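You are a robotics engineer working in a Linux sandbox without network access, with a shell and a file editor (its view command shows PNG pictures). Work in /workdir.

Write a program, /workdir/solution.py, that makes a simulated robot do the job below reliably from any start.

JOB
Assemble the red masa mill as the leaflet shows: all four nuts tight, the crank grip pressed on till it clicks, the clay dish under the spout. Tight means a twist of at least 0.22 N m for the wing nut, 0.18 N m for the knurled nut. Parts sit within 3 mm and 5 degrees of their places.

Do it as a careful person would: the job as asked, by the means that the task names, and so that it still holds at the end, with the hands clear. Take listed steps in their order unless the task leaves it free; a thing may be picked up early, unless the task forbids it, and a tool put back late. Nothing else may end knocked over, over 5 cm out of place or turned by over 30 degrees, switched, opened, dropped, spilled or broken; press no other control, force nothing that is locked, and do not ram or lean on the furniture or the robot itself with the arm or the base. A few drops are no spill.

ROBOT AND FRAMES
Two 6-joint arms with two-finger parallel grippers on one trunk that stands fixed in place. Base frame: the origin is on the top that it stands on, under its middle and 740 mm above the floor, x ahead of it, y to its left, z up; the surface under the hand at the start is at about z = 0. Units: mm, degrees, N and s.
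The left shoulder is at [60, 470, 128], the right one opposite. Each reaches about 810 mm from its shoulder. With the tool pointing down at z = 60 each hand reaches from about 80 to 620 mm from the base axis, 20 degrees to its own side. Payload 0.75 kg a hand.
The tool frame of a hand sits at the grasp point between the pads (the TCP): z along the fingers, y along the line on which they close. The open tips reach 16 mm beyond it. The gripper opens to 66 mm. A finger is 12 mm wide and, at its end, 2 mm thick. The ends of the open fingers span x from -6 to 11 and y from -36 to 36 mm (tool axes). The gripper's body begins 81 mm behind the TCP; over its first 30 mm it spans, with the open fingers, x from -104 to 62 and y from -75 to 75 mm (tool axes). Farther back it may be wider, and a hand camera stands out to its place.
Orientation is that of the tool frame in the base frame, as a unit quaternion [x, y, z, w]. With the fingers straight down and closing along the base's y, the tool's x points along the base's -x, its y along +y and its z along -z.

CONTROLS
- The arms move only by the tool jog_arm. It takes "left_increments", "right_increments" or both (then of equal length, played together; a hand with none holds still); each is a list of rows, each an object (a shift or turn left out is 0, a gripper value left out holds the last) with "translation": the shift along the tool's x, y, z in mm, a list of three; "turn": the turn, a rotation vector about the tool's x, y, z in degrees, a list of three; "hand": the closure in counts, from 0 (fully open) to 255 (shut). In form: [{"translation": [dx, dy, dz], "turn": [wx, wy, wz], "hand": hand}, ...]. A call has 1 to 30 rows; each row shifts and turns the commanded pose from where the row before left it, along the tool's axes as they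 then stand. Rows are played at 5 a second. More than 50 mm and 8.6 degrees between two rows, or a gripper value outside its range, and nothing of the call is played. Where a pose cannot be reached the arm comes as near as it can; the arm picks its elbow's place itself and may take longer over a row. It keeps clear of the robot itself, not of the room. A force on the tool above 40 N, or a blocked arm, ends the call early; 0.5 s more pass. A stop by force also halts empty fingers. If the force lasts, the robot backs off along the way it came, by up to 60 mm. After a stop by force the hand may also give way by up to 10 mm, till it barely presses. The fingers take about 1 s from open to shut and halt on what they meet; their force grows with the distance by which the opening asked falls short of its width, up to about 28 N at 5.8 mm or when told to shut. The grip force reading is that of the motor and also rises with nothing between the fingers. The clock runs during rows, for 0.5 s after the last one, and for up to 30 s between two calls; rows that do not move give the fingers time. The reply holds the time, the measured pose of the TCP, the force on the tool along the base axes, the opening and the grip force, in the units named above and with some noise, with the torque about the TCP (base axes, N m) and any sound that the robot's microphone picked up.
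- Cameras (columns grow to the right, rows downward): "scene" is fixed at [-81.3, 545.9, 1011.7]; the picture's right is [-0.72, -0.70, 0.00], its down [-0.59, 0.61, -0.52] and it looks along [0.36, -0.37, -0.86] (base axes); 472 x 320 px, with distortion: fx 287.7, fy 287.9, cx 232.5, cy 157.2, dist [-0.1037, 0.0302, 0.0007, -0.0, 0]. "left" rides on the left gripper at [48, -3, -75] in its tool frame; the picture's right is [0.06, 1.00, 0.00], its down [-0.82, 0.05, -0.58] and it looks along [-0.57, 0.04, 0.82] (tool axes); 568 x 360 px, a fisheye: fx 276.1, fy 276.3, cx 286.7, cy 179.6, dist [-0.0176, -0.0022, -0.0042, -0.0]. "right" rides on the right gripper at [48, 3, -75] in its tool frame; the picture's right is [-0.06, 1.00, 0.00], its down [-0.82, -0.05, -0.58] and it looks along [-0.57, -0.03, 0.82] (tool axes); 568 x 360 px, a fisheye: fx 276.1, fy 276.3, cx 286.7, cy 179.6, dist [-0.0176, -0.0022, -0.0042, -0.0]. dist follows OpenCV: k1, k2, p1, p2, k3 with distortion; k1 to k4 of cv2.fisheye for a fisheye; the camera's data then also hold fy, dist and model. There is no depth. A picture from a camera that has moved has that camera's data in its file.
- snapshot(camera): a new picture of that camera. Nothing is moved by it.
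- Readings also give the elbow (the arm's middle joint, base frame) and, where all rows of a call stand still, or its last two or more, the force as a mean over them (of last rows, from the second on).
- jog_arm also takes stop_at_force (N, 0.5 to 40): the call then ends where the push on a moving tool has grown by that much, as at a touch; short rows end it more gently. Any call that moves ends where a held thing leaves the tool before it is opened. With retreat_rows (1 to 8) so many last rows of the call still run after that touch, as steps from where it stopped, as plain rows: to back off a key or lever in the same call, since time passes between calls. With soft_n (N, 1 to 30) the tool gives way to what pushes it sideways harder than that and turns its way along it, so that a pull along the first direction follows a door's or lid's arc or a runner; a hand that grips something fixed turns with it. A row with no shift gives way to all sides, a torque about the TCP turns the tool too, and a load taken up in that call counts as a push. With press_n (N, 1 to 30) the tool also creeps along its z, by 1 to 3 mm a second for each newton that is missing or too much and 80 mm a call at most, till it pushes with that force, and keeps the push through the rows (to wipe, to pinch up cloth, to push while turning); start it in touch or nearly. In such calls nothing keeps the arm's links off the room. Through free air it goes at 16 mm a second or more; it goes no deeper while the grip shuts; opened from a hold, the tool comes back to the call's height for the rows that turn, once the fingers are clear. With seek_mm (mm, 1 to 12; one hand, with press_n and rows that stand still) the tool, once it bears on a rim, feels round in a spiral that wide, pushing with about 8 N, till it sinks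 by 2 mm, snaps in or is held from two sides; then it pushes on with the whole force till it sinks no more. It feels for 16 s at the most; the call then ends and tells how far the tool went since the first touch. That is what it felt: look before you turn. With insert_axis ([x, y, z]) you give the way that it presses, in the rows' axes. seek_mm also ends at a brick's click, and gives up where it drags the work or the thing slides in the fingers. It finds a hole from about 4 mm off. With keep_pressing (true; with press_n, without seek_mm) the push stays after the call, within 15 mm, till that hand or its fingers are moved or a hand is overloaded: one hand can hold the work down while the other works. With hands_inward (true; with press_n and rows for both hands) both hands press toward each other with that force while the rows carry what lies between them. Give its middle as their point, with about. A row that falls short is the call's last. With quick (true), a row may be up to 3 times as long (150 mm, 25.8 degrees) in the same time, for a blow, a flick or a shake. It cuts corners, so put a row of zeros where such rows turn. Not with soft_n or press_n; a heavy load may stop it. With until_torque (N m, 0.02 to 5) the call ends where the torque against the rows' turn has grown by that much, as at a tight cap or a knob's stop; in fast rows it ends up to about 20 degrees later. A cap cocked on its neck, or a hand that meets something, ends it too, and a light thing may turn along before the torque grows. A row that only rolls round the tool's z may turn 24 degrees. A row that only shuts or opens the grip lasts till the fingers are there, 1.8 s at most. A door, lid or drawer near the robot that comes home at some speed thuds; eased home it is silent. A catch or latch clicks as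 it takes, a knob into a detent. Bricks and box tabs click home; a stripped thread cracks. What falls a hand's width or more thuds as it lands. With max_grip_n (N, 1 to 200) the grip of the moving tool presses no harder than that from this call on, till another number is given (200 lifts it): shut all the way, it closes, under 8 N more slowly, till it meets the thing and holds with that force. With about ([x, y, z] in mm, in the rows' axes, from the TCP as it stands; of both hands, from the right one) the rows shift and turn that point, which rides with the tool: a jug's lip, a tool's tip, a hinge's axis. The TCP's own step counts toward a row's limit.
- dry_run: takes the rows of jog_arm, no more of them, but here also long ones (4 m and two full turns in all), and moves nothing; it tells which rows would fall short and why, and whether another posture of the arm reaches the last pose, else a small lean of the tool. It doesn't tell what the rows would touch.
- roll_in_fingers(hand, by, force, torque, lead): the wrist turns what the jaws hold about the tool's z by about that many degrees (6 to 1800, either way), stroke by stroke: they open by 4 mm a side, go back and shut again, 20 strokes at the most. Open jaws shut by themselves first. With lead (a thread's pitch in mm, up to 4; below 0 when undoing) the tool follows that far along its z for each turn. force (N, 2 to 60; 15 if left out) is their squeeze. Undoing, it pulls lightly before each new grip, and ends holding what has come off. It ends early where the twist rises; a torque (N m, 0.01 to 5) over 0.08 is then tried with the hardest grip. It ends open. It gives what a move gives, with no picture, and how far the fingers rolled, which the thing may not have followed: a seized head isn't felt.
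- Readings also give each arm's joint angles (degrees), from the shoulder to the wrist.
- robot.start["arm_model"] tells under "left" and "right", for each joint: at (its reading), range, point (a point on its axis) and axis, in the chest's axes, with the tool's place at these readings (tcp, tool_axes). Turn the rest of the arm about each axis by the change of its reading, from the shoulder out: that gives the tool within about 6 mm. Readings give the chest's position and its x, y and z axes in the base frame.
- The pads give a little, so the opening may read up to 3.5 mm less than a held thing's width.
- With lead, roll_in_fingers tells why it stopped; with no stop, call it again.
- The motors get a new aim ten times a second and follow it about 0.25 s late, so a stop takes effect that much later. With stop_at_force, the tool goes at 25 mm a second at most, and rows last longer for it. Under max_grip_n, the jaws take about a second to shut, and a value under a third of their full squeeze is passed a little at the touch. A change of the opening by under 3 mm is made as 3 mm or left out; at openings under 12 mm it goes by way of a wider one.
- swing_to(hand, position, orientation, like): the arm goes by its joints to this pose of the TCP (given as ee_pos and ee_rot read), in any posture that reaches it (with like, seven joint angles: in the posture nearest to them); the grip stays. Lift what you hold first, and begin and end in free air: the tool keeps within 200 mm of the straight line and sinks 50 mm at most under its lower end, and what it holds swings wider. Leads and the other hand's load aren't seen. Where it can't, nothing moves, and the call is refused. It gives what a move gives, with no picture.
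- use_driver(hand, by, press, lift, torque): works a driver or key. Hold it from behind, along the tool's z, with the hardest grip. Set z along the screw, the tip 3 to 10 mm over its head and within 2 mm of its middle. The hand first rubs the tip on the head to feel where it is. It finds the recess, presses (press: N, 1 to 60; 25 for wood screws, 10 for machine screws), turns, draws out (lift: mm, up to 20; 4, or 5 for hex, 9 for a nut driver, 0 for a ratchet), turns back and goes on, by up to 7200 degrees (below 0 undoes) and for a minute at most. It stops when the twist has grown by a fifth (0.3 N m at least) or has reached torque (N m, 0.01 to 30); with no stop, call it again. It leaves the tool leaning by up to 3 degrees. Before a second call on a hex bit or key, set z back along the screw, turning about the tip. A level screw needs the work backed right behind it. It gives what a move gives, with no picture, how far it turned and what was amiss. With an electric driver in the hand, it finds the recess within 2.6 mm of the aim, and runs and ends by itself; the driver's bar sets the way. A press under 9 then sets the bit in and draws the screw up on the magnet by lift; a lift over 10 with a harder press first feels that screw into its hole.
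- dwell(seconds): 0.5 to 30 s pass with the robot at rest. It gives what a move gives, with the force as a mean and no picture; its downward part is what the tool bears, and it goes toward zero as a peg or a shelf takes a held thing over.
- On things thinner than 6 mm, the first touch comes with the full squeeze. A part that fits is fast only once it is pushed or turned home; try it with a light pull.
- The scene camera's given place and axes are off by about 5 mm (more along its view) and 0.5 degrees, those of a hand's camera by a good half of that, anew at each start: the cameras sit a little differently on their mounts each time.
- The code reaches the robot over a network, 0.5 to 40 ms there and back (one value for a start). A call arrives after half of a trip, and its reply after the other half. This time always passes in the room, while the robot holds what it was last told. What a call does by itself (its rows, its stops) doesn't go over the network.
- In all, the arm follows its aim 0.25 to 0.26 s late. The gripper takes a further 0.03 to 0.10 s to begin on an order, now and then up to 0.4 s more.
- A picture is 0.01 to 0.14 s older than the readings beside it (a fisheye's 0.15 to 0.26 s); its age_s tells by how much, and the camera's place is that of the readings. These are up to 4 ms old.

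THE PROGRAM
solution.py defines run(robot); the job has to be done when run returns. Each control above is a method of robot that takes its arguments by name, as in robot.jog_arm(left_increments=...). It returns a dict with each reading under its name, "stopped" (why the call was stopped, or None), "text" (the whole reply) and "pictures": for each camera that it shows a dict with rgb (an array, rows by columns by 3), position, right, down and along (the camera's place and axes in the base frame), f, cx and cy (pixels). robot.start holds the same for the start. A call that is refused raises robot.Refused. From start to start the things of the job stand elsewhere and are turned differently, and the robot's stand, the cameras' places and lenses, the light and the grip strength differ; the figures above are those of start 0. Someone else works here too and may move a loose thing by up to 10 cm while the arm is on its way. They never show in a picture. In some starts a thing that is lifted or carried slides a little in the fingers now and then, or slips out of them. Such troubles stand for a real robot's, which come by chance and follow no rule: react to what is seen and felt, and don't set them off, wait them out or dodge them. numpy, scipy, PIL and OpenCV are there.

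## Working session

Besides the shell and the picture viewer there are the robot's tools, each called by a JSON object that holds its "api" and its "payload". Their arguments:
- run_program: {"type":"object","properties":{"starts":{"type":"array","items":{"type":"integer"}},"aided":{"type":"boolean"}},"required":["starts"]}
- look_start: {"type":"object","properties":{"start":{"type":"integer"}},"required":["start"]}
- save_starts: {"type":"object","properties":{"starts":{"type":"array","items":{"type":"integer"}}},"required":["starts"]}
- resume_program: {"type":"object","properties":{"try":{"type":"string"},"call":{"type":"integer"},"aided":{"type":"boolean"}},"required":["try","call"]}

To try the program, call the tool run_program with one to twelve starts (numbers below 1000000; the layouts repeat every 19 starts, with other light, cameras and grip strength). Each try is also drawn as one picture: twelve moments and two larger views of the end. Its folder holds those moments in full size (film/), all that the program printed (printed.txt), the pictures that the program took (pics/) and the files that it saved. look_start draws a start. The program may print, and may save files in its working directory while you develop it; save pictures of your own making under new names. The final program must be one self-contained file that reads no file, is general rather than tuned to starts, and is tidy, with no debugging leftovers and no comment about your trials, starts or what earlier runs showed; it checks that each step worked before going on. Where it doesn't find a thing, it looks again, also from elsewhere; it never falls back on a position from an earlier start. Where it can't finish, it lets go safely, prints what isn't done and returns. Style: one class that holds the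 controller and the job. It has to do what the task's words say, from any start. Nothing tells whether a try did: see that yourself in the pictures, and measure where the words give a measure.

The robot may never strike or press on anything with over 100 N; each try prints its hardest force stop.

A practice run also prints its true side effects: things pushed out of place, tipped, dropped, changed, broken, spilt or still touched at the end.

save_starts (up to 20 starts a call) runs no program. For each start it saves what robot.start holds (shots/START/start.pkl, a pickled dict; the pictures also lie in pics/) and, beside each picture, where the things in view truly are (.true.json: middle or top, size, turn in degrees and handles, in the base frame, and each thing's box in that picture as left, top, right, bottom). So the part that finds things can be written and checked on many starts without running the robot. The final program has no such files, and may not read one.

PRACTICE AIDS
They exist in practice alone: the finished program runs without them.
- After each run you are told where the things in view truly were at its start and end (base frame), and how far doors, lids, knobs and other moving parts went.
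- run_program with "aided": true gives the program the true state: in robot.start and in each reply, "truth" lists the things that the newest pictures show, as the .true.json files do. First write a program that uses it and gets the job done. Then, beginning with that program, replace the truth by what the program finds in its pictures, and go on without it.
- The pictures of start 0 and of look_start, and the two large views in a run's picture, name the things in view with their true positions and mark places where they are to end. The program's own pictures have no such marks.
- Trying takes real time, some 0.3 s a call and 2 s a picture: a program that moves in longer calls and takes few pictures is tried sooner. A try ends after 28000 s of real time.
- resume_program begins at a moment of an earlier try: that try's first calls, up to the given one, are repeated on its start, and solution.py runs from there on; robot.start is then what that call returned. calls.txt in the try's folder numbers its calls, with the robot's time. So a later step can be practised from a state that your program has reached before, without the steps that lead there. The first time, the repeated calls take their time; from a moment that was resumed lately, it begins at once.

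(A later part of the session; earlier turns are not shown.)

{"api": "run_program", "payload": {"starts": [95,97,98,99,101,102,104,105,106,112]}}

```text
start 95: the program ran to its end; ended at 2036 s after 1199 calls; force stops 0; side effects: none; picture: runs/064_start95/film.png
truly, at the start (base frame, mm): bronze bush middle [363.0, -46.0, 11.0], turned -81.0 degrees; mill spindle middle [154.0, -258.0, 98.0], turned -68.0 degrees; masa wiper middle [254.0, 137.0, 9.0], turned -43.0 degrees; grinding plate middle [271.0, 311.0, 12.0], turned -93.0 degrees; corn hopper middle [427.0, 535.0, 35.0], turned -90.0 degrees; feed worm middle [292.0, -143.0, 17.0], turned -89.0 degrees; ring gasket middle [257.0, 480.0, 16.0], turned -107.0 degrees; upper plate middle [451.0, 351.0, 15.0], turned -90.0 degrees; bearing bridge middle [521.0, -194.0, 7.0], turned -88.0 degrees; nylon bush middle [342.0, -146.0, 12.0], turned -78.0 degrees; mill crank middle [421.0, -164.0, 15.0], turned -86.0 degrees; crank washer middle [135.0, -212.0, 39.0], turned -68.0 degrees; clay dish middle [340.0, -328.0, 19.0], turned -102.0 degrees; wing nut middle [246.0, -22.0, 10.0], turned 20.0 degrees; wing nut middle [177.0, 5.0, 10.0], turned -16.0 degrees; wing nut middle [203.0, -124.0, 10.0], turned 19.0 degrees
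truly, at the end (base frame, mm): mill spindle middle [395.0, 89.0, 140.0], turned 84.0 degrees; masa wiper middle [395.0, 91.0, 72.0], turned -5.0 degrees; corn hopper middle [394.0, 90.0, 139.0], turned 118.0 degrees; feed worm middle [395.0, 90.0, 122.0], turned -6.0 degrees; upper plate middle [388.0, 80.0, 109.0], turned 150.0 degrees; bearing bridge middle [396.0, 90.0, 187.0], turned -90.0 degrees; nylon bush middle [396.0, 89.0, 192.0], turned -52.0 degrees; mill crank middle [396.0, 34.0, 218.0], turned -89.0 degrees; crank washer middle [395.0, 88.0, 220.0], turned 123.0 degrees; clay dish middle [274.0, 91.0, 19.0], turned 83.0 degrees; wing nut middle [351.0, 165.0, 113.0], turned 127.0 degrees; wing nut middle [351.0, 15.0, 113.0], turned 86.0 degrees; knurled nut middle [396.0, 88.0, 229.0], turned 119.0 degrees; crank grip middle [397.0, -22.0, 231.0], turned -122.0 degrees; gasket rest middle [257.0, 481.0, 7.0], turned -107.0 degrees; spindle block middle [146.0, -238.0, 19.0], turned -68.0 degrees
0 troubles; The mill is assembled.

start 97: the program ran to its end; ended at 1947 s after 1138 calls; force stops 0; side effects: none; picture: runs/064_start97/film.png
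truly, at the start (base frame, mm): bronze bush middle [298.0, -68.0, 11.0], turned -81.0 degrees; mill spindle middle [204.0, -323.0, 98.0], turned -64.0 degrees; masa wiper middle [280.0, 129.0, 9.0], turned -56.0 degrees; grinding plate middle [229.0, 332.0, 12.0], turned -81.0 degrees; corn hopper middle [446.0, 568.0, 35.0], turned -85.0 degrees; feed worm middle [292.0, -132.0, 17.0], turned -103.0 degrees; ring gasket middle [243.0, 484.0, 16.0], turned -83.0 degrees; upper plate middle [448.0, 341.0, 15.0], turned -92.0 degrees; bearing bridge middle [591.0, -204.0, 7.0], turned -83.0 degrees; nylon bush middle [349.0, -183.0, 12.0], turned -103.0 degrees; mill crank middle [453.0, -131.0, 15.0], turned -64.0 degrees; crank washer middle [181.0, -279.0, 39.0], turned -64.0 degrees; clay dish middle [362.0, -298.0, 19.0], turned -81.0 degrees; wing nut middle [197.0, -32.0, 10.0], turned -12.0 degrees; wing nut middle [213.0, -109.0, 10.0], turned 31.0 degrees; wing nut middle [216.0, -183.0, 10.0], turned 8.0 degrees
truly, at the end (base frame, mm): mill spindle middle [395.0, 89.0, 140.0], turned 175.0 degrees; masa wiper middle [395.0, 90.0, 72.0], turned -97.0 degrees; corn hopper middle [395.0, 89.0, 139.0], turned 139.0 degrees; feed worm middle [395.0, 90.0, 122.0], turned -96.0 degrees; upper plate middle [388.0, 78.0, 109.0], turned 150.0 degrees; bearing bridge middle [395.0, 90.0, 187.0], turned -90.0 degrees; nylon bush middle [396.0, 89.0, 192.0], turned -52.0 degrees; mill crank middle [396.0, 34.0, 218.0], turned -89.0 degrees; crank washer middle [395.0, 88.0, 220.0], turned 142.0 degrees; clay dish middle [275.0, 90.0, 19.0], turned 88.0 degrees; wing nut middle [352.0, 15.0, 113.0], turned 160.0 degrees; wing nut middle [482.0, 90.0, 113.0],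 turned 1.0 degrees; wing nut middle [352.0, 165.0, 113.0], turned 132.0 degrees; knurled nut middle [396.0, 88.0, 230.0], turned -177.0 degrees; crank grip middle [397.0, -22.0, 231.0], turned -148.0 degrees; gasket rest middle [242.0, 484.0, 7.0], turned -83.0 degrees
0 troubles; The mill is assembled.

start 98: the program ran to its end; ended at 1926 s after 1093 calls; force stops 0; side effects: none; picture: runs/064_start98/film.png
truly, at the start (base frame, mm): bronze bush middle [177.0, 49.0, 11.0], turned -76.0 degrees; mill spindle middle [182.0, -322.0, 98.0], turned -100.0 degrees; masa wiper middle [255.0, 161.0, 9.0], turned -62.0 degrees; grinding plate middle [206.0, 325.0, 12.0], turned -74.0 degrees; corn hopper middle [442.0, 559.0, 35.0], turned -63.0 degrees; feed worm middle [305.0, -147.0, 17.0], turned -101.0 degrees; ring gasket middle [248.0, 516.0, 16.0], turned -105.0 degrees; upper plate middle [452.0, 352.0, 15.0], turned -90.0 degrees; bearing bridge middle [572.0, -218.0, 7.0], turned -84.0 degrees; nylon bush middle [343.0, -216.0, 12.0], turned -99.0 degrees; mill crank middle [500.0, -6.0, 15.0], turned -76.0 degrees; crank washer middle [191.0, -273.0, 39.0], turned -100.0 degrees; clay dish middle [383.0, -309.0, 19.0], turned -88.0 degrees; wing nut middle [229.0, -12.0, 10.0], turned 8.0 degrees; wing nut middle [167.0, -57.0, 10.0], turned 9.0 degrees; wing nut middle [90.0, -20.0, 10.0], turned -4.0 degrees
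truly, at the end (base frame, mm): mill spindle middle [395.0, 90.0, 140.0], turned 85.0 degrees; masa wiper middle [395.0, 91.0, 72.0], turned -5.0 degrees; corn hopper middle [396.0, 91.0, 139.0], turned 162.0 degrees; feed worm middle [395.0, 90.0, 122.0], turned -6.0 degrees; ring gasket middle [395.0, 90.0, 92.0], turned 139.0 degrees; upper plate middle [389.0, 80.0, 109.0], turned 150.0 degrees; bearing bridge middle [396.0, 90.0, 187.0], turned -90.0 degrees; nylon bush middle [396.0, 89.0, 192.0], turned -88.0 degrees; mill crank middle [397.0, 34.0, 218.0], turned -89.0 degrees; crank washer middle [395.0, 89.0, 220.0], turned -5.0 degrees; clay dish middle [275.0, 90.0, 19.0], turned 73.0 degrees; wing nut middle [351.0, 165.0, 113.0], turned -128.0 degrees; wing nut middle [482.0, 90.0, 113.0], turned 17.0 degrees; wing nut middle [351.0, 15.0, 113.0], turned 30.0 degrees; knurled nut middle [396.0, 88.0, 229.0], turned 119.0 degrees; crank grip middle [398.0, -22.0, 232.0], turned 173.0 degrees
0 troubles; The mill is assembled.

start 99: the program ran to its end; ended at 2025 s after 1146 calls; force stops 0; side effects: none; picture: runs/064_start99/film.png
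truly, at the start (base frame, mm): bronze bush middle [342.0, -54.0, 11.0], turned -79.0 degrees; mill spindle middle [166.0, -300.0, 98.0], turned -64.0 degrees; masa wiper middle [247.0, 170.0, 9.0], turned -13.0 degrees; grinding plate middle [284.0, 328.0, 12.0], turned -93.0 degrees; corn hopper middle [456.0, 579.0, 35.0], turned -81.0 degrees; feed worm middle [304.0, -121.0, 17.0], turned -96.0 degrees; ring gasket middle [243.0, 505.0, 16.0], turned -89.0 degrees; upper plate middle [452.0, 352.0, 15.0], turned -90.0 degrees; bearing bridge middle [616.0, -201.0, 7.0], turned -98.0 degrees; nylon bush middle [363.0, -104.0, 12.0], turned -92.0 degrees; mill crank middle [490.0, -90.0, 15.0], turned -96.0 degrees; crank washer middle [144.0, -256.0, 39.0], turned -64.0 degrees; clay dish middle [340.0, -288.0, 19.0], turned -94.0 degrees; wing nut middle [187.0, -24.0, 10.0], turned -51.0 degrees; wing nut middle [130.0, -29.0, 10.0], turned -34.0 degrees; wing nut middle [226.0, -111.0, 10.0], turned -18.0 degrees
truly, at the end (base frame, mm): mill spindle middle [395.0, 90.0, 140.0], turned 84.0 degrees; masa wiper middle [395.0, 91.0, 72.0], turned 85.0 degrees; corn hopper middle [395.0, 90.0, 139.0], turned 116.0 degrees; feed worm middle [395.0, 90.0, 122.0], turned -6.0 degrees; ring gasket middle [395.0, 90.0, 92.0], turned 160.0 degrees; upper plate middle [389.0, 80.0, 109.0], turned 150.0 degrees; bearing bridge middle [395.0, 90.0, 187.0], turned -90.0 degrees; nylon bush middle [396.0, 89.0, 192.0], turned -88.0 degrees; mill crank middle [396.0, 34.0, 218.0], turned -89.0 degrees; crank washer middle [395.0, 88.0, 220.0], turned 141.0 degrees; clay dish middle [275.0, 91.0, 19.0], turned 51.0 degrees; wing nut middle [351.0, 165.0, 113.0],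 turned -130.0 degrees; wing nut middle [351.0, 15.0, 113.0], turned 27.0 degrees; wing nut middle [482.0, 90.0, 113.0], turned 57.0 degrees; knurled nut middle [396.0, 88.0, 230.0], turned -22.0 degrees; crank grip middle [397.0, -22.0, 231.0], turned 150.0 degrees
0 troubles; The mill is assembled.

start 101: the program ran to its end; ended at 2166 s after 1281 calls; force stops 3, the hardest at 59 N; side effects: none; picture: runs/064_start101/film.png
truly, at the start (base frame, mm): bronze bush middle [283.0, -118.0, 11.0], turned -120.0 degrees; mill spindle middle [141.0, -254.0, 98.0], turned -58.0 degrees; masa wiper middle [225.0, 181.0, 9.0], turned -44.0 degrees; grinding plate middle [259.0, 335.0, 12.0], turned -90.0 degrees; corn hopper middle [444.0, 522.0, 35.0], turned -90.0 degrees; feed worm middle [356.0, -189.0, 17.0], turned -103.0 degrees; ring gasket middle [241.0, 515.0, 16.0], turned -91.0 degrees; upper plate middle [452.0, 352.0, 15.0], turned -90.0 degrees; bearing bridge middle [522.0, -131.0, 7.0], turned -99.0 degrees; nylon bush middle [222.0, -94.0, 12.0], turned -96.0 degrees; mill crank middle [423.0, -127.0, 15.0], turned -101.0 degrees; crank washer middle [115.0, -212.0, 39.0], turned -58.0 degrees; clay dish middle [389.0, -344.0, 19.0], turned -81.0 degrees; wing nut middle [301.0, 27.0, 10.0], turned -48.0 degrees; wing nut middle [246.0, 7.0, 10.0], turned 31.0 degrees; wing nut middle [136.0, -83.0, 10.0], turned -17.0 degrees
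truly, at the end (base frame, mm): mill spindle middle [395.0, 90.0, 140.0], turned 86.0 degrees; masa wiper middle [395.0, 90.0, 72.0], turned -6.0 degrees; corn hopper middle [396.0, 90.0, 139.0], turned 138.0 degrees; feed worm middle [395.0, 90.0, 122.0], turned -95.0 degrees; ring gasket middle [394.0, 90.0, 92.0], turned 146.0 degrees; upper plate middle [389.0, 79.0, 109.0], turned 150.0 degrees; bearing bridge middle [396.0, 90.0, 187.0], turned -90.0 degrees; nylon bush middle [396.0, 89.0, 192.0], turned -16.0 degrees; mill crank middle [397.0, 34.0, 218.0], turned -88.0 degrees; crank washer middle [395.0, 89.0, 220.0], turned 142.0 degrees; clay dish middle [274.0, 90.0, 19.0], turned 87.0 degrees; wing nut middle [482.0, 90.0, 113.0], turned -142.0 degrees; wing nut middle [351.0, 165.0, 113.0], turned -20.0 degrees; wing nut middle [351.0, 15.0, 113.0], turned 70.0 degrees; knurled nut middle [396.0, 89.0, 230.0], turned -119.0 degrees; crank grip middle [399.0, -22.0, 231.0], turned -130.0 degrees
3 troubles; The mill is assembled.

start 102: the program ran to its end; ended at 1947 s after 1120 calls; force stops 0; side effects: none; picture: runs/064_start102/film.png
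truly, at the start (base frame, mm): bronze bush middle [304.0, -70.0, 11.0], turned -88.0 degrees; mill spindle middle [208.0, -290.0, 98.0], turned -68.0 degrees; masa wiper middle [214.0, 159.0, 9.0], turned -67.0 degrees; grinding plate middle [296.0, 312.0, 12.0], turned -85.0 degrees; corn hopper middle [445.0, 548.0, 35.0], turned -79.0 degrees; feed worm middle [356.0, -196.0, 17.0], turned -107.0 degrees; ring gasket middle [253.0, 491.0, 16.0], turned -68.0 degrees; upper plate middle [452.0, 352.0, 15.0], turned -90.0 degrees; bearing bridge middle [590.0, -220.0, 7.0], turned -69.0 degrees; nylon bush middle [255.0, -153.0, 12.0], turned -93.0 degrees; mill crank middle [474.0, -119.0, 15.0], turned -113.0 degrees; crank washer middle [189.0, -244.0, 39.0], turned -68.0 degrees; clay dish middle [359.0, -331.0, 19.0], turned -73.0 degrees; wing nut middle [162.0, 17.0, 10.0], turned -59.0 degrees; wing nut middle [159.0, -46.0, 10.0], turned -22.0 degrees; wing nut middle [339.0, -140.0, 10.0], turned 49.0 degrees
truly, at the end (base frame, mm): mill spindle middle [395.0, 90.0, 140.0], turned 85.0 degrees; masa wiper middle [395.0, 91.0, 72.0], turned -6.0 degrees; corn hopper middle [395.0, 91.0, 139.0], turned 161.0 degrees; feed worm middle [395.0, 90.0, 122.0], turned -95.0 degrees; upper plate middle [388.0, 80.0, 109.0], turned 150.0 degrees; bearing bridge middle [395.0, 90.0, 187.0], turned -90.0 degrees; nylon bush middle [396.0, 89.0, 192.0], turned -53.0 degrees; mill crank middle [396.0, 34.0, 218.0], turned -90.0 degrees; crank washer middle [395.0, 89.0, 220.0], turned 82.0 degrees; clay dish middle [275.0, 89.0, 19.0], turned 84.0 degrees; wing nut middle [351.0, 165.0, 113.0], turned 107.0 degrees; wing nut middle [351.0, 15.0, 113.0], turned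 -71.0 degrees; knurled nut middle [396.0, 89.0, 230.0], turned -155.0 degrees; crank grip middle [396.0, -22.0, 231.0], turned -158.0 degrees; gasket rest middle [253.0, 490.0, 7.0], turned -69.0 degrees; spindle block middle [199.0, -270.0, 19.0], turned -68.0 degrees
0 troubles; The mill is assembled.

start 104: the program ran to its end; ended at 2402 s after 1431 calls; force stops 1, the hardest at 44 N; side effects: none; picture: runs/064_start104/film.png
truly, at the start (base frame, mm): bronze bush middle [325.0, -48.0, 11.0], turned -116.0 degrees; mill spindle middle [146.0, -232.0, 98.0], turned -56.0 degrees; masa wiper middle [207.0, 171.0, 9.0], turned -23.0 degrees; grinding plate middle [224.0, 310.0, 12.0], turned -86.0 degrees; corn hopper middle [435.0, 585.0, 35.0], turned -74.0 degrees; feed worm middle [280.0, -135.0, 17.0], turned -99.0 degrees; ring gasket middle [245.0, 497.0, 16.0], turned -116.0 degrees; upper plate middle [452.0, 352.0, 15.0], turned -90.0 degrees; bearing bridge middle [593.0, -217.0, 7.0], turned -111.0 degrees; nylon bush middle [340.0, -122.0, 12.0], turned -75.0 degrees; mill crank middle [490.0, -149.0, 15.0], turned -94.0 degrees; crank washer middle [118.0, -190.0, 39.0], turned -56.0 degrees; clay dish middle [290.0, -308.0, 19.0], turned -93.0 degrees; wing nut middle [230.0, 36.0, 10.0], turned -23.0 degrees; wing nut middle [131.0, 35.0, 10.0], turned 25.0 degrees; wing nut middle [239.0, -186.0, 10.0], turned 24.0 degrees
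truly, at the end (base frame, mm): mill spindle middle [395.0, 90.0, 140.0], turned 85.0 degrees; masa wiper middle [395.0, 91.0, 72.0], turned 84.0 degrees; corn hopper middle [394.0, 91.0, 139.0], turned 145.0 degrees; feed worm middle [395.0, 90.0, 122.0], turned -6.0 degrees; ring gasket middle [394.0, 91.0, 92.0], turned 160.0 degrees; upper plate middle [389.0, 79.0, 109.0], turned 149.0 degrees; bearing bridge middle [396.0, 90.0, 187.0], turned -90.0 degrees; nylon bush middle [396.0, 89.0, 192.0], turned -53.0 degrees; mill crank middle [396.0, 34.0, 218.0], turned -90.0 degrees; crank washer middle [395.0, 88.0, 220.0], turned 41.0 degrees; clay dish middle [276.0, 90.0, 19.0], turned 61.0 degrees; wing nut middle [482.0, 90.0, 113.0], turned -161.0 degrees; wing nut middle [351.0, 165.0, 113.0], turned 107.0 degrees; wing nut middle [351.0, 15.0, 113.0], turned -50.0 degrees; knurled nut middle [396.0, 88.0, 230.0], turned 171.0 degrees; crank grip middle [396.0, -22.0, 231.0], turned -79.0 degrees
3 troubles; The mill is assembled.

start 105: the program ran to its end; ended at 931 s after 537 calls; force stops 10, the hardest at 62 N; side effects: none; picture: runs/064_start105/film.png
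truly, at the start (base frame, mm): bronze bush middle [292.0, -44.0, 11.0], turned -78.0 degrees; mill spindle middle [220.0, -318.0, 98.0], turned -101.0 degrees; masa wiper middle [197.0, 163.0, 9.0], turned -65.0 degrees; grinding plate middle [230.0, 331.0, 12.0], turned -102.0 degrees; corn hopper middle [445.0, 579.0, 35.0], turned -74.0 degrees; feed worm middle [296.0, -121.0, 17.0], turned -98.0 degrees; ring gasket middle [263.0, 499.0, 16.0], turned -86.0 degrees; upper plate middle [452.0, 352.0, 15.0], turned -90.0 degrees; bearing bridge middle [529.0, -84.0, 7.0], turned -71.0 degrees; nylon bush middle [290.0, -200.0, 12.0], turned -88.0 degrees; mill crank middle [423.0, -149.0, 15.0], turned -93.0 degrees; crank washer middle [229.0, -269.0, 39.0], turned -101.0 degrees; clay dish middle [369.0, -309.0, 19.0], turned -105.0 degrees; wing nut middle [195.0, -17.0, 10.0], turned -22.0 degrees; wing nut middle [229.0, 48.0, 10.0], turned -43.0 degrees; wing nut middle [238.0, -154.0, 10.0], turned 46.0 degrees
truly, at the end (base frame, mm): mill spindle middle [394.0, 92.0, 140.0], turned 121.0 degrees; corn hopper middle [445.0, 579.0, 35.0], turned -74.0 degrees; feed worm middle [394.0, 91.0, 122.0], turned 31.0 degrees; ring gasket middle [392.0, 89.0, 93.0], turned 161.0 degrees; upper plate middle [389.0, 79.0, 110.0], turned 150.0 degrees; bearing bridge middle [529.0, -84.0, 7.0], turned -71.0 degrees; nylon bush middle [290.0, -200.0, 12.0], turned -88.0 degrees; mill crank middle [423.0, -149.0, 15.0], turned -93.0 degrees; crank washer middle [230.0, -270.0, 39.0], turned -100.0 degrees; clay dish middle [369.0, -309.0, 19.0], turned -105.0 degrees; wing nut middle [351.0, 15.0, 119.0], turned 90.0 degrees; wing nut middle [482.0, 90.0,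 115.0], turned -61.0 degrees; wing nut middle [351.0, 165.0, 117.0], turned 99.0 degrees; knurled nut middle [299.0, 20.0, 9.0], turned -52.0 degrees; crank grip middle [364.0, -109.0, 21.0], turned -68.0 degrees; spindle block middle [225.0, -298.0, 19.0], turned -100.0 degrees
10 troubles; Not done: running the wing nuts down; tightening the wing nuts; fitting the hopper; fitting the bridge; fittin

start 106: the program ran to its end; ended at 1998 s after 1140 calls; force stops 0; side effects: none; picture: runs/064_start106/film.png
truly, at the start (base frame, mm): bronze bush middle [324.0, -49.0, 11.0], turned -120.0 degrees; mill spindle middle [153.0, -261.0, 98.0], turned -71.0 degrees; masa wiper middle [187.0, 143.0, 9.0], turned -75.0 degrees; grinding plate middle [274.0, 327.0, 12.0], turned -76.0 degrees; corn hopper middle [448.0, 536.0, 35.0], turned -97.0 degrees; feed worm middle [289.0, -127.0, 17.0], turned -117.0 degrees; ring gasket middle [264.0, 503.0, 16.0], turned -89.0 degrees; upper plate middle [452.0, 352.0, 15.0], turned -90.0 degrees; bearing bridge middle [578.0, -126.0, 7.0], turned -74.0 degrees; nylon bush middle [206.0, -92.0, 12.0], turned -63.0 degrees; mill crank middle [473.0, -90.0, 15.0], turned -106.0 degrees; crank washer middle [137.0, -214.0, 39.0], turned -71.0 degrees; clay dish middle [322.0, -325.0, 19.0], turned -109.0 degrees; wing nut middle [266.0, -40.0, 10.0], turned -25.0 degrees; wing nut middle [227.0, 31.0, 10.0], turned 4.0 degrees; wing nut middle [243.0, -190.0, 10.0], turned 12.0 degrees
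truly, at the end (base frame, mm): mill spindle middle [395.0, 89.0, 140.0], turned 85.0 degrees; masa wiper middle [395.0, 90.0, 72.0], turned -6.0 degrees; corn hopper middle [396.0, 90.0, 139.0], turned 140.0 degrees; feed worm middle [395.0, 90.0, 122.0], turned -96.0 degrees; ring gasket middle [395.0, 90.0, 92.0], turned 162.0 degrees; upper plate middle [389.0, 79.0, 109.0], turned 150.0 degrees; bearing bridge middle [395.0, 90.0, 187.0], turned -90.0 degrees; nylon bush middle [395.0, 89.0, 192.0], turned 18.0 degrees; mill crank middle [396.0, 34.0, 218.0], turned -90.0 degrees; crank washer middle [395.0, 88.0, 220.0], turned 43.0 degrees; clay dish middle [274.0, 90.0, 19.0], turned 61.0 degrees; wing nut middle [482.0, 90.0, 113.0], turned 174.0 degrees; wing nut middle [351.0, 15.0, 113.0], turned -66.0 degrees; wing nut middle [351.0, 165.0, 113.0], turned 135.0 degrees; knurled nut middle [396.0, 88.0, 230.0], turned 135.0 degrees; crank grip middle [396.0, -22.0, 231.0], turned -140.0 degrees
0 troubles; The mill is assembled.

start 112: the program ran to its end; ended at 2185 s after 1300 calls; force stops 0; side effects: none; picture: runs/064_start112/film.png
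truly, at the start (base frame, mm): bronze bush middle [290.0, -53.0, 11.0], turned -82.0 degrees; mill spindle middle [212.0, -279.0, 98.0], turned -116.0 degrees; masa wiper middle [258.0, 132.0, 9.0], turned -51.0 degrees; grinding plate middle [250.0, 320.0, 12.0], turned -109.0 degrees; corn hopper middle [437.0, 550.0, 35.0], turned -74.0 degrees; feed worm middle [277.0, -123.0, 17.0], turned -84.0 degrees; ring gasket middle [257.0, 478.0, 16.0], turned -88.0 degrees; upper plate middle [446.0, 360.0, 15.0], turned -89.0 degrees; bearing bridge middle [504.0, -246.0, 7.0], turned -103.0 degrees; nylon bush middle [192.0, -146.0, 12.0], turned -121.0 degrees; mill crank middle [414.0, -139.0, 15.0], turned -94.0 degrees; crank washer middle [234.0, -234.0, 39.0], turned -116.0 degrees; clay dish middle [360.0, -341.0, 19.0], turned -84.0 degrees; wing nut middle [171.0, 1.0, 10.0], turned -38.0 degrees; wing nut middle [225.0, -93.0, 10.0], turned -40.0 degrees; wing nut middle [118.0, -112.0, 10.0], turned 30.0 degrees
truly, at the end (base frame, mm): mill spindle middle [396.0, 89.0, 140.0], turned 83.0 degrees; masa wiper middle [395.0, 90.0, 72.0], turned -5.0 degrees; corn hopper middle [395.0, 90.0, 139.0], turned 151.0 degrees; feed worm middle [395.0, 90.0, 122.0], turned -6.0 degrees; upper plate middle [388.0, 79.0, 109.0], turned 150.0 degrees; bearing bridge middle [396.0, 90.0, 187.0], turned 90.0 degrees; nylon bush middle [396.0, 89.0, 192.0], turned -53.0 degrees; mill crank middle [395.0, 34.0, 218.0], turned -90.0 degrees; crank washer middle [395.0, 88.0, 220.0], turned 114.0 degrees; clay dish middle [274.0, 89.0, 19.0], turned 86.0 degrees; wing nut middle [352.0, 15.0, 113.0], turned 118.0 degrees; wing nut middle [352.0, 165.0, 113.0],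 turned -134.0 degrees; knurled nut middle [396.0, 88.0, 229.0], turned -5.0 degrees; crank grip middle [395.0, -22.0, 231.0], turned -92.0 degrees; gasket rest middle [257.0, 478.0, 7.0], turned -88.0 degrees; spindle block middle [222.0, -259.0, 19.0], turned -116.0 degrees
1 troubles; The mill is assembled.
```

```bash
cd /workdir; for d in runs/064*; do echo == $d; grep -E "Trouble|Not done|FIND|SLIP|SOUND" $d/out.txt | cut -c1-150 | head -24; grep " ck " $d/out.txt | tail -1; done
```

```text
== runs/064_start101
Trouble: the right arm stopped: stopped in row 7 (right hand): the force on the tool passed its limit at 54 N (the readings are from after the stop); 
Trouble: the right arm stopped: stopped in row 3 (right hand): the force on the tool passed its limit at 59 N (the readings are from after the stop); 
Trouble: the right arm stopped: stopped in row 3 (right hand): the force on the tool passed its limit at 59 N (the readings are from after the stop); 
[1205 2080s] SOUND jog_arm heard: snap ['heard', 'stops so far']
[1279 2155s] ck 30 call 1279 cpu 299 real 2937
== runs/064_start102
[294 509s]  SLIP [-3.5 -0.   3.5  0.   0.   0. ]
[1083 1888s] SOUND jog_arm heard: snap ['heard']
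[1118 1937s] ck 30 call 1118 cpu 299 real 2601
== runs/064_start104
Trouble: the right arm stopped: stopped in row 13 (right hand): the force on the tool passed its limit at 44 N (the readings are from after the stop);
Trouble: the left arm stopped: stopped in row 2 (left hand): the held thing left the tool; the commanded pose is now the measured one
Trouble: the left arm stopped: stopped in row 3 (left hand): the held thing left the tool; the commanded pose is now the measured one
[982 1734s]  FIND bridge
[1377 2333s] SOUND jog_arm heard: snap ['heard', 'stops so far']
[1429 2392s] ck 30 call 1429 cpu 342 real 3238
== runs/064_start105
[91 192s]  SLIP [16.8  0.  10.8  0.   0.   0. ]
Trouble: the left arm stopped: stopped in row 2 (left hand): the force on the tool passed its limit at 49 N (the readings are from after the stop); th
Trouble: the left arm stopped: stopped in row 2 (left hand): the force on the tool passed its limit at 48 N (the readings are from after the stop); th
Trouble: the left arm stopped: stopped in row 2 (left hand): the force on the tool passed its limit at 46 N (the readings are from after the stop); th
Trouble: the left arm stopped: stopped in row 2 (left hand): the force on the tool passed its limit at 62 N (the readings are from after the stop); th
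Trouble: the left arm stopped: stopped in row 2 (left hand): the force on the tool passed its limit at 61 N (the readings are from after the stop); th
Trouble: the left arm stopped: stopped in row 2 (left hand): the force on the tool passed its limit at 46 N (the readings are from after the stop); th
Trouble: the left arm stopped: stopped in row 2 (left hand): the force on the tool passed its limit at 56 N (the readings are from after the stop); th
Trouble: the left arm stopped: stopped in row 2 (left hand): the force on the tool passed its limit at 45 N (the readings are from after the stop); th
Trouble: the left arm stopped: stopped in row 2 (left hand): the force on the tool passed its limit at 56 N (the readings are from after the stop); th
Trouble: the left arm stopped: stopped in row 2 (left hand): the force on the tool passed its limit at 55 N (the readings are from after the stop); th
Not done: running the wing nuts down; tightening the wing nuts; fitting the hopper; fitting the bridge; fitting the nylon bush; fitting the crank; fit
[536 924s] ck 14 call 536 cpu 157 real 1202
== runs/064_start106
[216 367s]  SLIP [7.  0.  7.1 0.  0.  0. ]
[1087 1923s] SOUND jog_arm heard: snap ['heard']
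[1137 1986s] ck 30 call 1137 cpu 286 real 2762
== runs/064_start112
Trouble: the left arm stopped: stopped in row 6 (left hand): the held thing left the tool; the commanded pose is now the measured one
[59 135s]  FIND bronze bush
[443 735s]  FIND wing nut
[1246 2115s] SOUND jog_arm heard: snap ['heard']
[1298 2175s] ck 30 call 1298 cpu 302 real 2872
== runs/064_start95
[1151 1972s] SOUND jog_arm heard: snap ['heard']
[1197 2026s] ck 30 call 1197 cpu 295 real 2700
== runs/064_start97
[1102 1889s] SOUND jog_arm heard: snap ['heard']
[1136 1937s] ck 30 call 1136 cpu 299 real 2793
== runs/064_start98
[1060 1872s] SOUND jog_arm heard: snap ['heard']
[1091 1916s] ck 30 call 1091 cpu 269 real 2685
== runs/064_start99
[698 1342s]  FIND hopper
[1098 1960s] SOUND jog_arm heard: snap ['heard']
[1144 2014s] ck 30 call 1144 cpu 330 real 2777
```

```bash
cd /workdir; d=runs/064_start105; sed -n '/ck 06/,$p' $d/out.txt | cut -c1-170 | head -90; grep -n "ck 11" $d/log.txt
```

```text
[252 420s] ck 06 call 252 cpu 97 real 544
[252 420s] gasket [268. 501.] l 4.9 -20@165 -> -20@60 drop 8.0 
[278 475s]  down 8.0  [ 0.4 -0.7  9.7  0.  -0.1 -0.3] [0.6, -0.5, 1.3]
[282 477s]  ratings [94 94 94 39]
[282 477s]  inspect [ 2.6 -3.   2.1 -0.5 -0.2  0. ] []
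[282 477s] ck 07 call 282 cpu 114 real 617
[282 477s] upper plate [447. 355.] l 1.6 -45@105 -> -45@-15 drop 0.0 
[306 523s]  gate 45 moves 9  [-0.9 -1.7 38.2 -0.   0.  -0.2]
[321 542s]  gate 22 moves 13 20>15 [ 1.8 -1.1 14.5 -0.2  0.4 -0.6]
[326 552s]  down -2 4>3 [ 1.4  0.2  2.8  0.4  0.1 -0.2] [-0.4, 2.8, -2.8]
[330 554s]  ratings [55 54 47 17 18]
[330 554s]  inspect [0. 0. 0. 0. 0. 0.] []
[330 554s] ck 08 call 330 cpu 123 real 736
[330 554s] wing nut [236.  48.] l 2.5 10@-41 -> 10@-45 drop 0.0 
[356 603s]  gate 11.7 moves 7 10>7 [-0.2 -0.7  7.4 -0.1  0.3 -0.1]
[357 604s]  down 4  [-0.4 -0.7  6.8 -0.1  0.4 -0.1] [1.4, 0.6, 8.3]
[361 606s]  ratings [53 54 32]
[361 606s]  inspect [-0.  0.  6.  0.  0.  0.] []
[361 606s] ck 09 call 361 cpu 127 real 807
[361 606s] wing nut [ 247. -154.] l 5.5 30@-119 -> 30@-45 drop 0.0 
[388 656s]  gate 11.7 moves 10 8>8 [-1.  -0.8  7.6 -0.2  0.4  0.2]
[389 656s]  down 4  [-1.3 -0.8  7.3 -0.2  0.5  0.2] [1.2, -0.3, 3.1]
[393 659s]  ratings [56 41 17]
[393 659s]  inspect [ 0. -0.  6.  0.  0.  0.] []
[393 659s] ck 10 call 393 cpu 135 real 893
[393 659s] wing nut [203. -17.] l 3.3 10@172 -> 10@-75 drop 0.0 
[416 697s]  gate 11.7 moves 5  [ 0.2  0.7  6.7  0.1 -0.   0.3]
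[417 698s]  down 4  [ 0.3  0.8  6.7  0.2 -0.3  0.3] [4.6, -5.7, 2.7]
[421 701s]  ratings [56 57 39]
[421 701s]  inspect [0. 0. 6. 0. 0. 0.] []
[421 701s] ck 11 call 421 cpu 138 real 947
[453 800s] ck 12 call 453 cpu 145 real 1033
[487 882s]  twist 0.31 by 4 w 21.4
Trouble: the left arm stopped: stopped in row 2 (left hand): the force on the tool passed its limit at 49 N (the readings are from after the stop); the commanded pose is 
[491 887s]  RECOVER {'put_back': False} [(45.5, None), (66.0, None)]
Trouble: the left arm stopped: stopped in row 2 (left hand): the force on the tool passed its limit at 48 N (the readings are from after the stop); the commanded pose is 
[495 890s]  RECOVER {'put_back': True} [(59.7, None), (66.0, None)]
Trouble: the left arm stopped: stopped in row 2 (left hand): the force on the tool passed its limit at 46 N (the readings are from after the stop); the commanded pose is 
[499 894s]  RECOVER {'put_back': False} [(66.0, None), (66.0, None)]
Trouble: the left arm stopped: stopped in row 2 (left hand): the force on the tool passed its limit at 62 N (the readings are from after the stop); the commanded pose is 
[503 897s]  RECOVER {'put_back': True} [(66.0, None), (66.0, None)]
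Trouble: the left arm stopped: stopped in row 2 (left hand): the force on the tool passed its limit at 61 N (the readings are from after the stop); the commanded pose is 
[507 900s]  RECOVER {'put_back': False} [(66.0, None), (66.0, None)]
Trouble: the left arm stopped: stopped in row 2 (left hand): the force on the tool passed its limit at 46 N (the readings are from after the stop); the commanded pose is 
[511 904s] ck 13 call 511 cpu 156 real 1176
[511 904s]  RECOVER {'giving_up': True} [(66.0, None), (66.0, None)]
Trouble: the left arm stopped: stopped in row 2 (left hand): the force on the tool passed its limit at 56 N (the readings are from after the stop); the commanded pose is 
[515 907s]  RECOVER {'put_back': False} [(66.0, None), (66.0, None)]
Trouble: the left arm stopped: stopped in row 2 (left hand): the force on the tool passed its limit at 45 N (the readings are from after the stop); the commanded pose is 
[519 910s]  RECOVER {'put_back': True} [(66.0, None), (66.0, None)]
Trouble: the left arm stopped: stopped in row 2 (left hand): the force on the tool passed its limit at 56 N (the readings are from after the stop); the commanded pose is 
[523 914s]  RECOVER {'put_back': False} [(66.0, None), (66.0, None)]
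Trouble: the left arm stopped: stopped in row 2 (left hand): the force on the tool passed its limit at 55 N (the readings are from after the stop); the commanded pose is 
[527 917s]  RECOVER {'put_back': True} [(65.7, None), (66.0, None)]
[532 921s]  RECOVER {'giving_up': True} [(65.7, None), (66.0, None)]
[536 924s] ck 14 call 536 cpu 157 real 1202
Not done: running the wing nuts down; tightening the wing nuts; fitting the hopper; fitting the bridge; fitting the nylon bush; fitting the crank; fitting the washer; fit
408:[421 701s] # ck 11 call 421 cpu 138 real 947
```

```bash
cd /workdir; d=runs/064_start101; grep -B9 -A5 Trouble $d/out.txt | cut -c1-170; echo ======; d=runs/064_start104; grep -B7 -A7 Trouble $d/out.txt | cut -c1-170; echo =====;  d=runs/064_start112; grep -B4 -A12 Trouble $d/out.txt | cut -c1-170
```

```text
[297 513s]  gate 45 moves 15  [ 0.1 -1.1 39.1  0.2 -0.4  0.2]
[309 528s]  gate 22 moves 10 19>14 [-0.5 -0.4 14.5 -0.2 -0.3 -0.1]
[311 531s]  down -2  [-0.3  0.4  1.5  0.1  0.2 -0.3] [-3.1, 3.4, 0.2]
[315 534s]  ratings [53 52 36 19 19]
[315 534s]  inspect [0. 0. 0. 0. 0. 0.] []
[315 534s] ck 08 call 315 cpu 115 real 699
[315 534s] wing nut [304.  27.] r 17.2 -45@87 -> -45@75 drop 0.0 
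[345 615s]  gate 11.7 moves 13 13>13 13>8 [-2.2 -1.4  7.7 -0.4  0.  -0.2]
[346 616s]  down 4  [-2.2 -1.4  7.7 -0.4  0.  -0.2] [-1.5, -6.3, 8.1]
Trouble: the right arm stopped: stopped in row 7 (right hand): the force on the tool passed its limit at 54 N (the readings are from after the stop); the commanded pose i
[349 621s]  RECOVER {'put_back': False} [(63.2, None), (20.5, None)]
Trouble: the right arm stopped: stopped in row 3 (right hand): the force on the tool passed its limit at 59 N (the readings are from after the stop); the commanded pose i
[355 626s]  RECOVER {'put_back': True} [(66.0, None), (30.4, None)]
Trouble: the right arm stopped: stopped in row 3 (right hand): the force on the tool passed its limit at 59 N (the readings are from after the stop); the commanded pose i
[361 632s]  RECOVER {'put_back': False} [(66.0, None), (40.6, None)]
[368 636s]  ratings [37 32 22]
[368 636s]  inspect [0. 0. 6. 0. 0. 0.] []
[368 636s] ck 09 call 368 cpu 143 real 829
[368 636s] wing nut [247.   8.] l 1.7 0@-148 -> 0@-105 drop 0.0 
======
[73 151s] spindle [ 147. -232.] r 6.2 55@-147 -> 55@28 drop 0.0 
[114 238s]  gate 21.5 moves 23 28>27 27>25 25>24 24>3 [-0.2  5.6  2.6  1.8 -0.3 -0.6]
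[115 239s]  down -2  [ 0.9 -1.5  0.9 -0.2 -0.  -0.1] [0.7, 0.2, 14.0]
[119 241s]  ratings [62 62 51 43]
[119 241s]  inspect [ 0.5  0.1  0.6  0.3 -0.1 -2.1] []
[119 241s] ck 03 call 119 cpu 64 real 306
[119 241s] wiper [210. 171.] l 11.7 35@-158 -> 35@-20 drop 24.0 
Trouble: the right arm stopped: stopped in row 13 (right hand): the force on the tool passed its limit at 44 N (the readings are from after the stop); the commanded pose 
[121 248s]  RECOVER {'put_back': False} [(66.0, None), (16.4, None)]
[126 252s] wiper [210. 171.] l 13.7 35@-158 -> 35@-20 drop 24.0 
[150 309s]  gate 139 moves 7  [ -0.1   0.1 132.6  -0.2   0.3  -0.1]
[161 328s]  gate 74 moves 9  [-0.5  0.8 66.9  0.2  0.1  0.1]
[165 333s]  down 24.0  [-0.2  1.6 25.   0.1  0.1 -0.3] [-0.5, 0.9, 1.7]
[169 335s]  ratings [59 52 25 25 25 14 16 16 18]
[169 335s]  inspect [-0.   0.  -0.   0.  -0.1 -0. ] []
--
[586 1112s]  twist 0.39 by 134 w 12.8
[601 1127s]  twist 0.53 by 40 w 13.2
[604 1130s] ck 15 call 604 cpu 198 real 1485
[753 1372s]  twist 0.70 by 87 w 14.4
[756 1375s] ck 16 call 756 cpu 220 real 1885
[834 1497s]  twist 0.54 by 35 w 14.0
[837 1500s] ck 17 call 837 cpu 233 real 2080
Trouble: the left arm stopped: stopped in row 2 (left hand): the held thing left the tool; the commanded pose is now the measured one
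[859 1538s]  RECOVER {'put_back': False} [(0.0, None), (21.2, None)]
[882 1569s]  twist 0.69 by 39 w 9.6
Trouble: the left arm stopped: stopped in row 3 (left hand): the held thing left the tool; the commanded pose is now the measured one
[885 1578s]  RECOVER {'put_back': True} [(0.0, None), (31.2, None)]
[910 1610s]  twist 0.72 by 36 w 13.6
[913 1613s] ck 18 call 913 cpu 260 real 2211
[934 1653s]  twist 0.58 by 22 w 14.8
[937 1656s] ck 19 call 937 cpu 271 real 2248
[948 1679s]  twist 0.63 by 20 w 14.0
[951 1682s] ck 20 call 951 cpu 279 real 2268
=====
[43 81s] ck 01 call 43 cpu 57 real 97
[43 81s] bronze bush [289. -51.] l 1.9 0@-15 -> 0@-30 drop 0.0 
Trouble: the left arm stopped: stopped in row 6 (left hand): the held thing left the tool; the commanded pose is now the measured one
[54 131s]  RECOVER {'put_back': False} [(0.0, 'bronze bush'), (66.0, None)]
[59 135s]  FIND bronze bush
[84 174s]  found [270.2 -59.9  10.3] yaw -78.9 tilt 67.1
[84 174s] bronze bush [270. -60.] l 23.8 -14@-67 -> 65@-135 drop 0.0 stage [260. 200.] tilt 67>0
[100 217s] bronze bush [260. 200.] l 1.4 0@-45 -> 0@-30 drop 0.0 
[127 259s]  gate 12 moves 10 11>4 [-0.8  0.6  4.1  0.3  0.2 -0.1]
[128 260s]  down -2  [-0.4  0.5  1.2  0.2  0.2 -0.1] [-2.1, 1.4, 8.8]
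[132 262s]  ratings [56 60 57]
[132 262s]  inspect [0. 0. 0. 0. 0. 0.] []
[132 262s] ck 02 call 132 cpu 84 real 298
[132 262s] spindle [ 212. -279.] r 5.7 55@154 -> 55@28 drop 0.0 
[158 307s]  gate 21.5 moves 9  [ 0.3 -0.1 15.2  0.1 -0.2  0. ]
```

```bash
cd /workdir; d=runs/064_start105; sed -n '408,500p' $d/log.txt | cut -c1-200 | grep -v "^\[5[12]"; ls $d/pics | tail -22
```

```text
[421 701s] # ck 11 call 421 cpu 138 real 947
[423 710s] fingers 42 -> 41.6 5.6 s [-44.4 -73.8 149.2] 11@-62 yz 0.02 0.0 [ 3.1 -4.7  1.3]
[426 719s] fit 426 l mill OK sup 0.66 n 572 sur 2.4 d [-0.4 -0.8  2.  -0.2  0.4 -0.1] dist 258
[426 719s] fit 426 l wing nut OK sup 0.56 n 174 sur 1.6 d [-1.2 -0.6  1.1  0.1 -0.1  0.5] dist 125
[428 723s] swing_to None {} 
[430 727s] stroke 18 T 0.00 by 62 q6 -64 w 18.8 [ 5.  -3.9  0.8]
[432 734s] stroke 18 T 0.02 by 213 q6 -64 w 18.2 [ 4.  -3.7  1.5]
[434 741s] stroke 18 T 0.02 by 213 q6 -64 w 18.8 [-2.2  0.  -0.3]
[436 748s] stroke 18 T 0.03 by 214 q6 -64 w 18.5 [-0.6 -0.9  0.7]
[438 755s] jog_arm stopped in row 11 (left hand): the held thing left the tool; the commanded pose is now the measured one {"left joints allow a turn about the tool's z of": [110.0, -240.0]} left join
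[439 756s] swing_to None {} 
[439 756s] stroke 18 T 0.01 by 214 q6 -65 w 18.2 [-1.2  0.1 -2.7]
[441 762s] stroke 18 T 0.06 by 213 q6 -64 w 18.8 [ 0.7 -1.9  0.2]
[443 769s] stroke 18 T 0.01 by 214 q6 -65 w 18.5 [ 4.7 -3.1  2.6]
[445 778s] stroke 18 T 0.03 by 214 q6 -65 w 18.2 [-1.5  0.1 -1.4]
[447 784s] stroke 18 T 0.02 by 214 q6 -64 w 18.8 [ 1.7 -1.7  1.8]
[449 791s] stroke 18 T 0.00 by 215 q6 -65 w 18.2 [ 3.4 -3.2  1.4]
[451 798s] stroke 18 T 0.04 by 214 q6 -64 w 18.5 [-0.5 -0.4  1.5]
[453 800s] # ck 12 call 453 cpu 145 real 1033
[456 818s] fit 456 l mill OK sup 0.65 n 485 sur 2.3 d [ 1.  -1.1  0.9 -0.2  0.3  0.1] dist 254
[456 818s] fit 456 l wing nut OK sup 0.52 n 163 sur 1.2 d [ 0.7  0.1  0.1  0.1  0.1 -0.5] dist 124
[458 821s] swing_to None {} 
[460 826s] stroke 18 T 0.00 by 153 q6 -165 w 19.1 [ 2.1 -0.2  0.6]
[462 832s] stroke 18 T 0.04 by 214 q6 -164 w 18.5 [1.9 0.4 0.6]
[464 839s] jog_arm stopped in row 11 (left hand): the held thing left the tool; the commanded pose is now the measured one {"left joints allow a turn about the tool's z of": [10.0, -330.0]} left joint
[465 840s] swing_to None {} 
[466 841s] stroke 18 T 0.05 by 214 q6 -165 w 18.2 [2.6 0.9 1.3]
[468 850s] jog_arm stopped in row 11 (left hand): the held thing left the tool; the commanded pose is now the measured one {"left joints allow a turn about the tool's z of": [10.0, -340.0]} left joint
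[469 850s] swing_to None {} 
[469 850s] stroke 18 T 0.00 by 214 q6 -165 w 17.5 [ 1.7 -0.7  1.2]
[471 858s] jog_arm stopped in row 10 (left hand): the held thing left the tool; the commanded pose is now the measured one {"left joints allow a turn about the tool's z of": [40.0, -300.0]} left joint
[472 858s] swing_to None {} 
[473 860s] stroke 18 T 0.18 by 212 q6 -163 w 16.5 [19.4 -9.9  6.2]
[475 868s] jog_arm stopped in row 4 (left hand): the torque grew by the amount asked; the commanded pose is now the measured one {"left joints allow a turn about the tool's z of": [40.0, -310.0]} left
[476 869s] swing_to None {} 
[483 877s] stroke 18 T 0.19 by 44 q6 -162 w 18.5 [14.  -1.2 12.8]
[485 880s] jog_arm stopped in row 3 (left hand): the torque grew by the amount asked; the commanded pose is now the measured one {"left joints allow a turn about the tool's z of": [50.0, -290.0]} left
[486 881s] swing_to None {} 
[487 882s] stroke 18 T 0.31 by 4 q6 -123 w 21.4 [-2.  14.5 25.1]
[487 882s] #  twist 0.31 by 4 w 21.4
[488 883s] swing_to None {} 
[490 885s] jog_arm stopped in row 2 (left hand): the force on the tool passed its limit at 49 N (the readings are from after the stop); the commanded pose is now the measured one {"left joints allow a
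[491 887s] swing_to None {'stops so far': '1, the hardest at 49 N'} stops so far: 1, the hardest at 49 N
[491 887s] #  RECOVER {'put_back': False} [(45.5, None), (66.0, None)]
[492 887s] swing_to None {'stops so far': '1, the hardest at 49 N'} stops so far: 1, the hardest at 49 N
[494 890s] jog_arm stopped in row 2 (left hand): the force on the tool passed its limit at 48 N (the readings are from after the stop); the commanded pose is now the measured one {"left joints allow a
[495 890s] swing_to None {'stops so far': '2, the hardest at 49 N'} stops so far: 2, the hardest at 49 N
[495 890s] #  RECOVER {'put_back': True} [(59.7, None), (66.0, None)]
[496 891s] swing_to None {'stops so far': '2, the hardest at 49 N'} stops so far: 2, the hardest at 49 N
[498 893s] jog_arm stopped in row 2 (left hand): the force on the tool passed its limit at 46 N (the readings are from after the stop); the commanded pose is now the measured one {"left joints allow a
[499 894s] swing_to None {'stops so far': '3, the hardest at 49 N'} stops so far: 3, the hardest at 49 N
[499 894s] #  RECOVER {'put_back': False} [(66.0, None), (66.0, None)]
[500 895s] swing_to None {'stops so far': '3, the hardest at 49 N'} stops so far: 3, the hardest at 49 N
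[502 896s] jog_arm stopped in row 2 (left hand): the force on the tool passed its limit at 62 N (the readings are from after the stop); the commanded pose is now the measured one {"left joints allow a
[503 897s] swing_to None {'stops so far': '4, the hardest at 62 N'} stops so far: 4, the hardest at 62 N
[503 897s] #  RECOVER {'put_back': True} [(66.0, None), (66.0, None)]
[504 898s] swing_to None {'stops so far': '4, the hardest at 62 N'} stops so far: 4, the hardest at 62 N
[506 900s] jog_arm stopped in row 2 (left hand): the force on the tool passed its limit at 61 N (the readings are from after the stop); the commanded pose is now the measured one {"left joints allow a
[507 900s] swing_to None {'stops so far': '5, the hardest at 62 N'} stops so far: 5, the hardest at 62 N
[507 900s] #  RECOVER {'put_back': False} [(66.0, None), (66.0, None)]
[508 901s] swing_to None {'stops so far': '5, the hardest at 62 N'} stops so far: 5, the hardest at 62 N
[531 920s] swing_to None {'stops so far': '10, the hardest at 62 N'} stops so far: 10, the hardest at 62 N
[532 921s] #  RECOVER {'giving_up': True} [(65.7, None), (66.0, None)]
[533 922s] swing_to None {'stops so far': '10, the hardest at 62 N'} stops so far: 10, the hardest at 62 N
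[535 923s] swing_to None {'stops so far': '10, the hardest at 62 N'} stops so far: 10, the hardest at 62 N
[536 924s] # ck 14 call 536 cpu 157 real 1202
434_right.json
434_right.png
440_left.json
440_left.png
447_left.json
447_left.png
450_left.json
450_left.png
451_right.json
451_right.png
453_left.json
453_left.png
454_right.json
454_right.png
462_left.json
462_left.png
463_right.json
463_right.png
469_left.json
469_left.png
501_left.json
501_left.png
```

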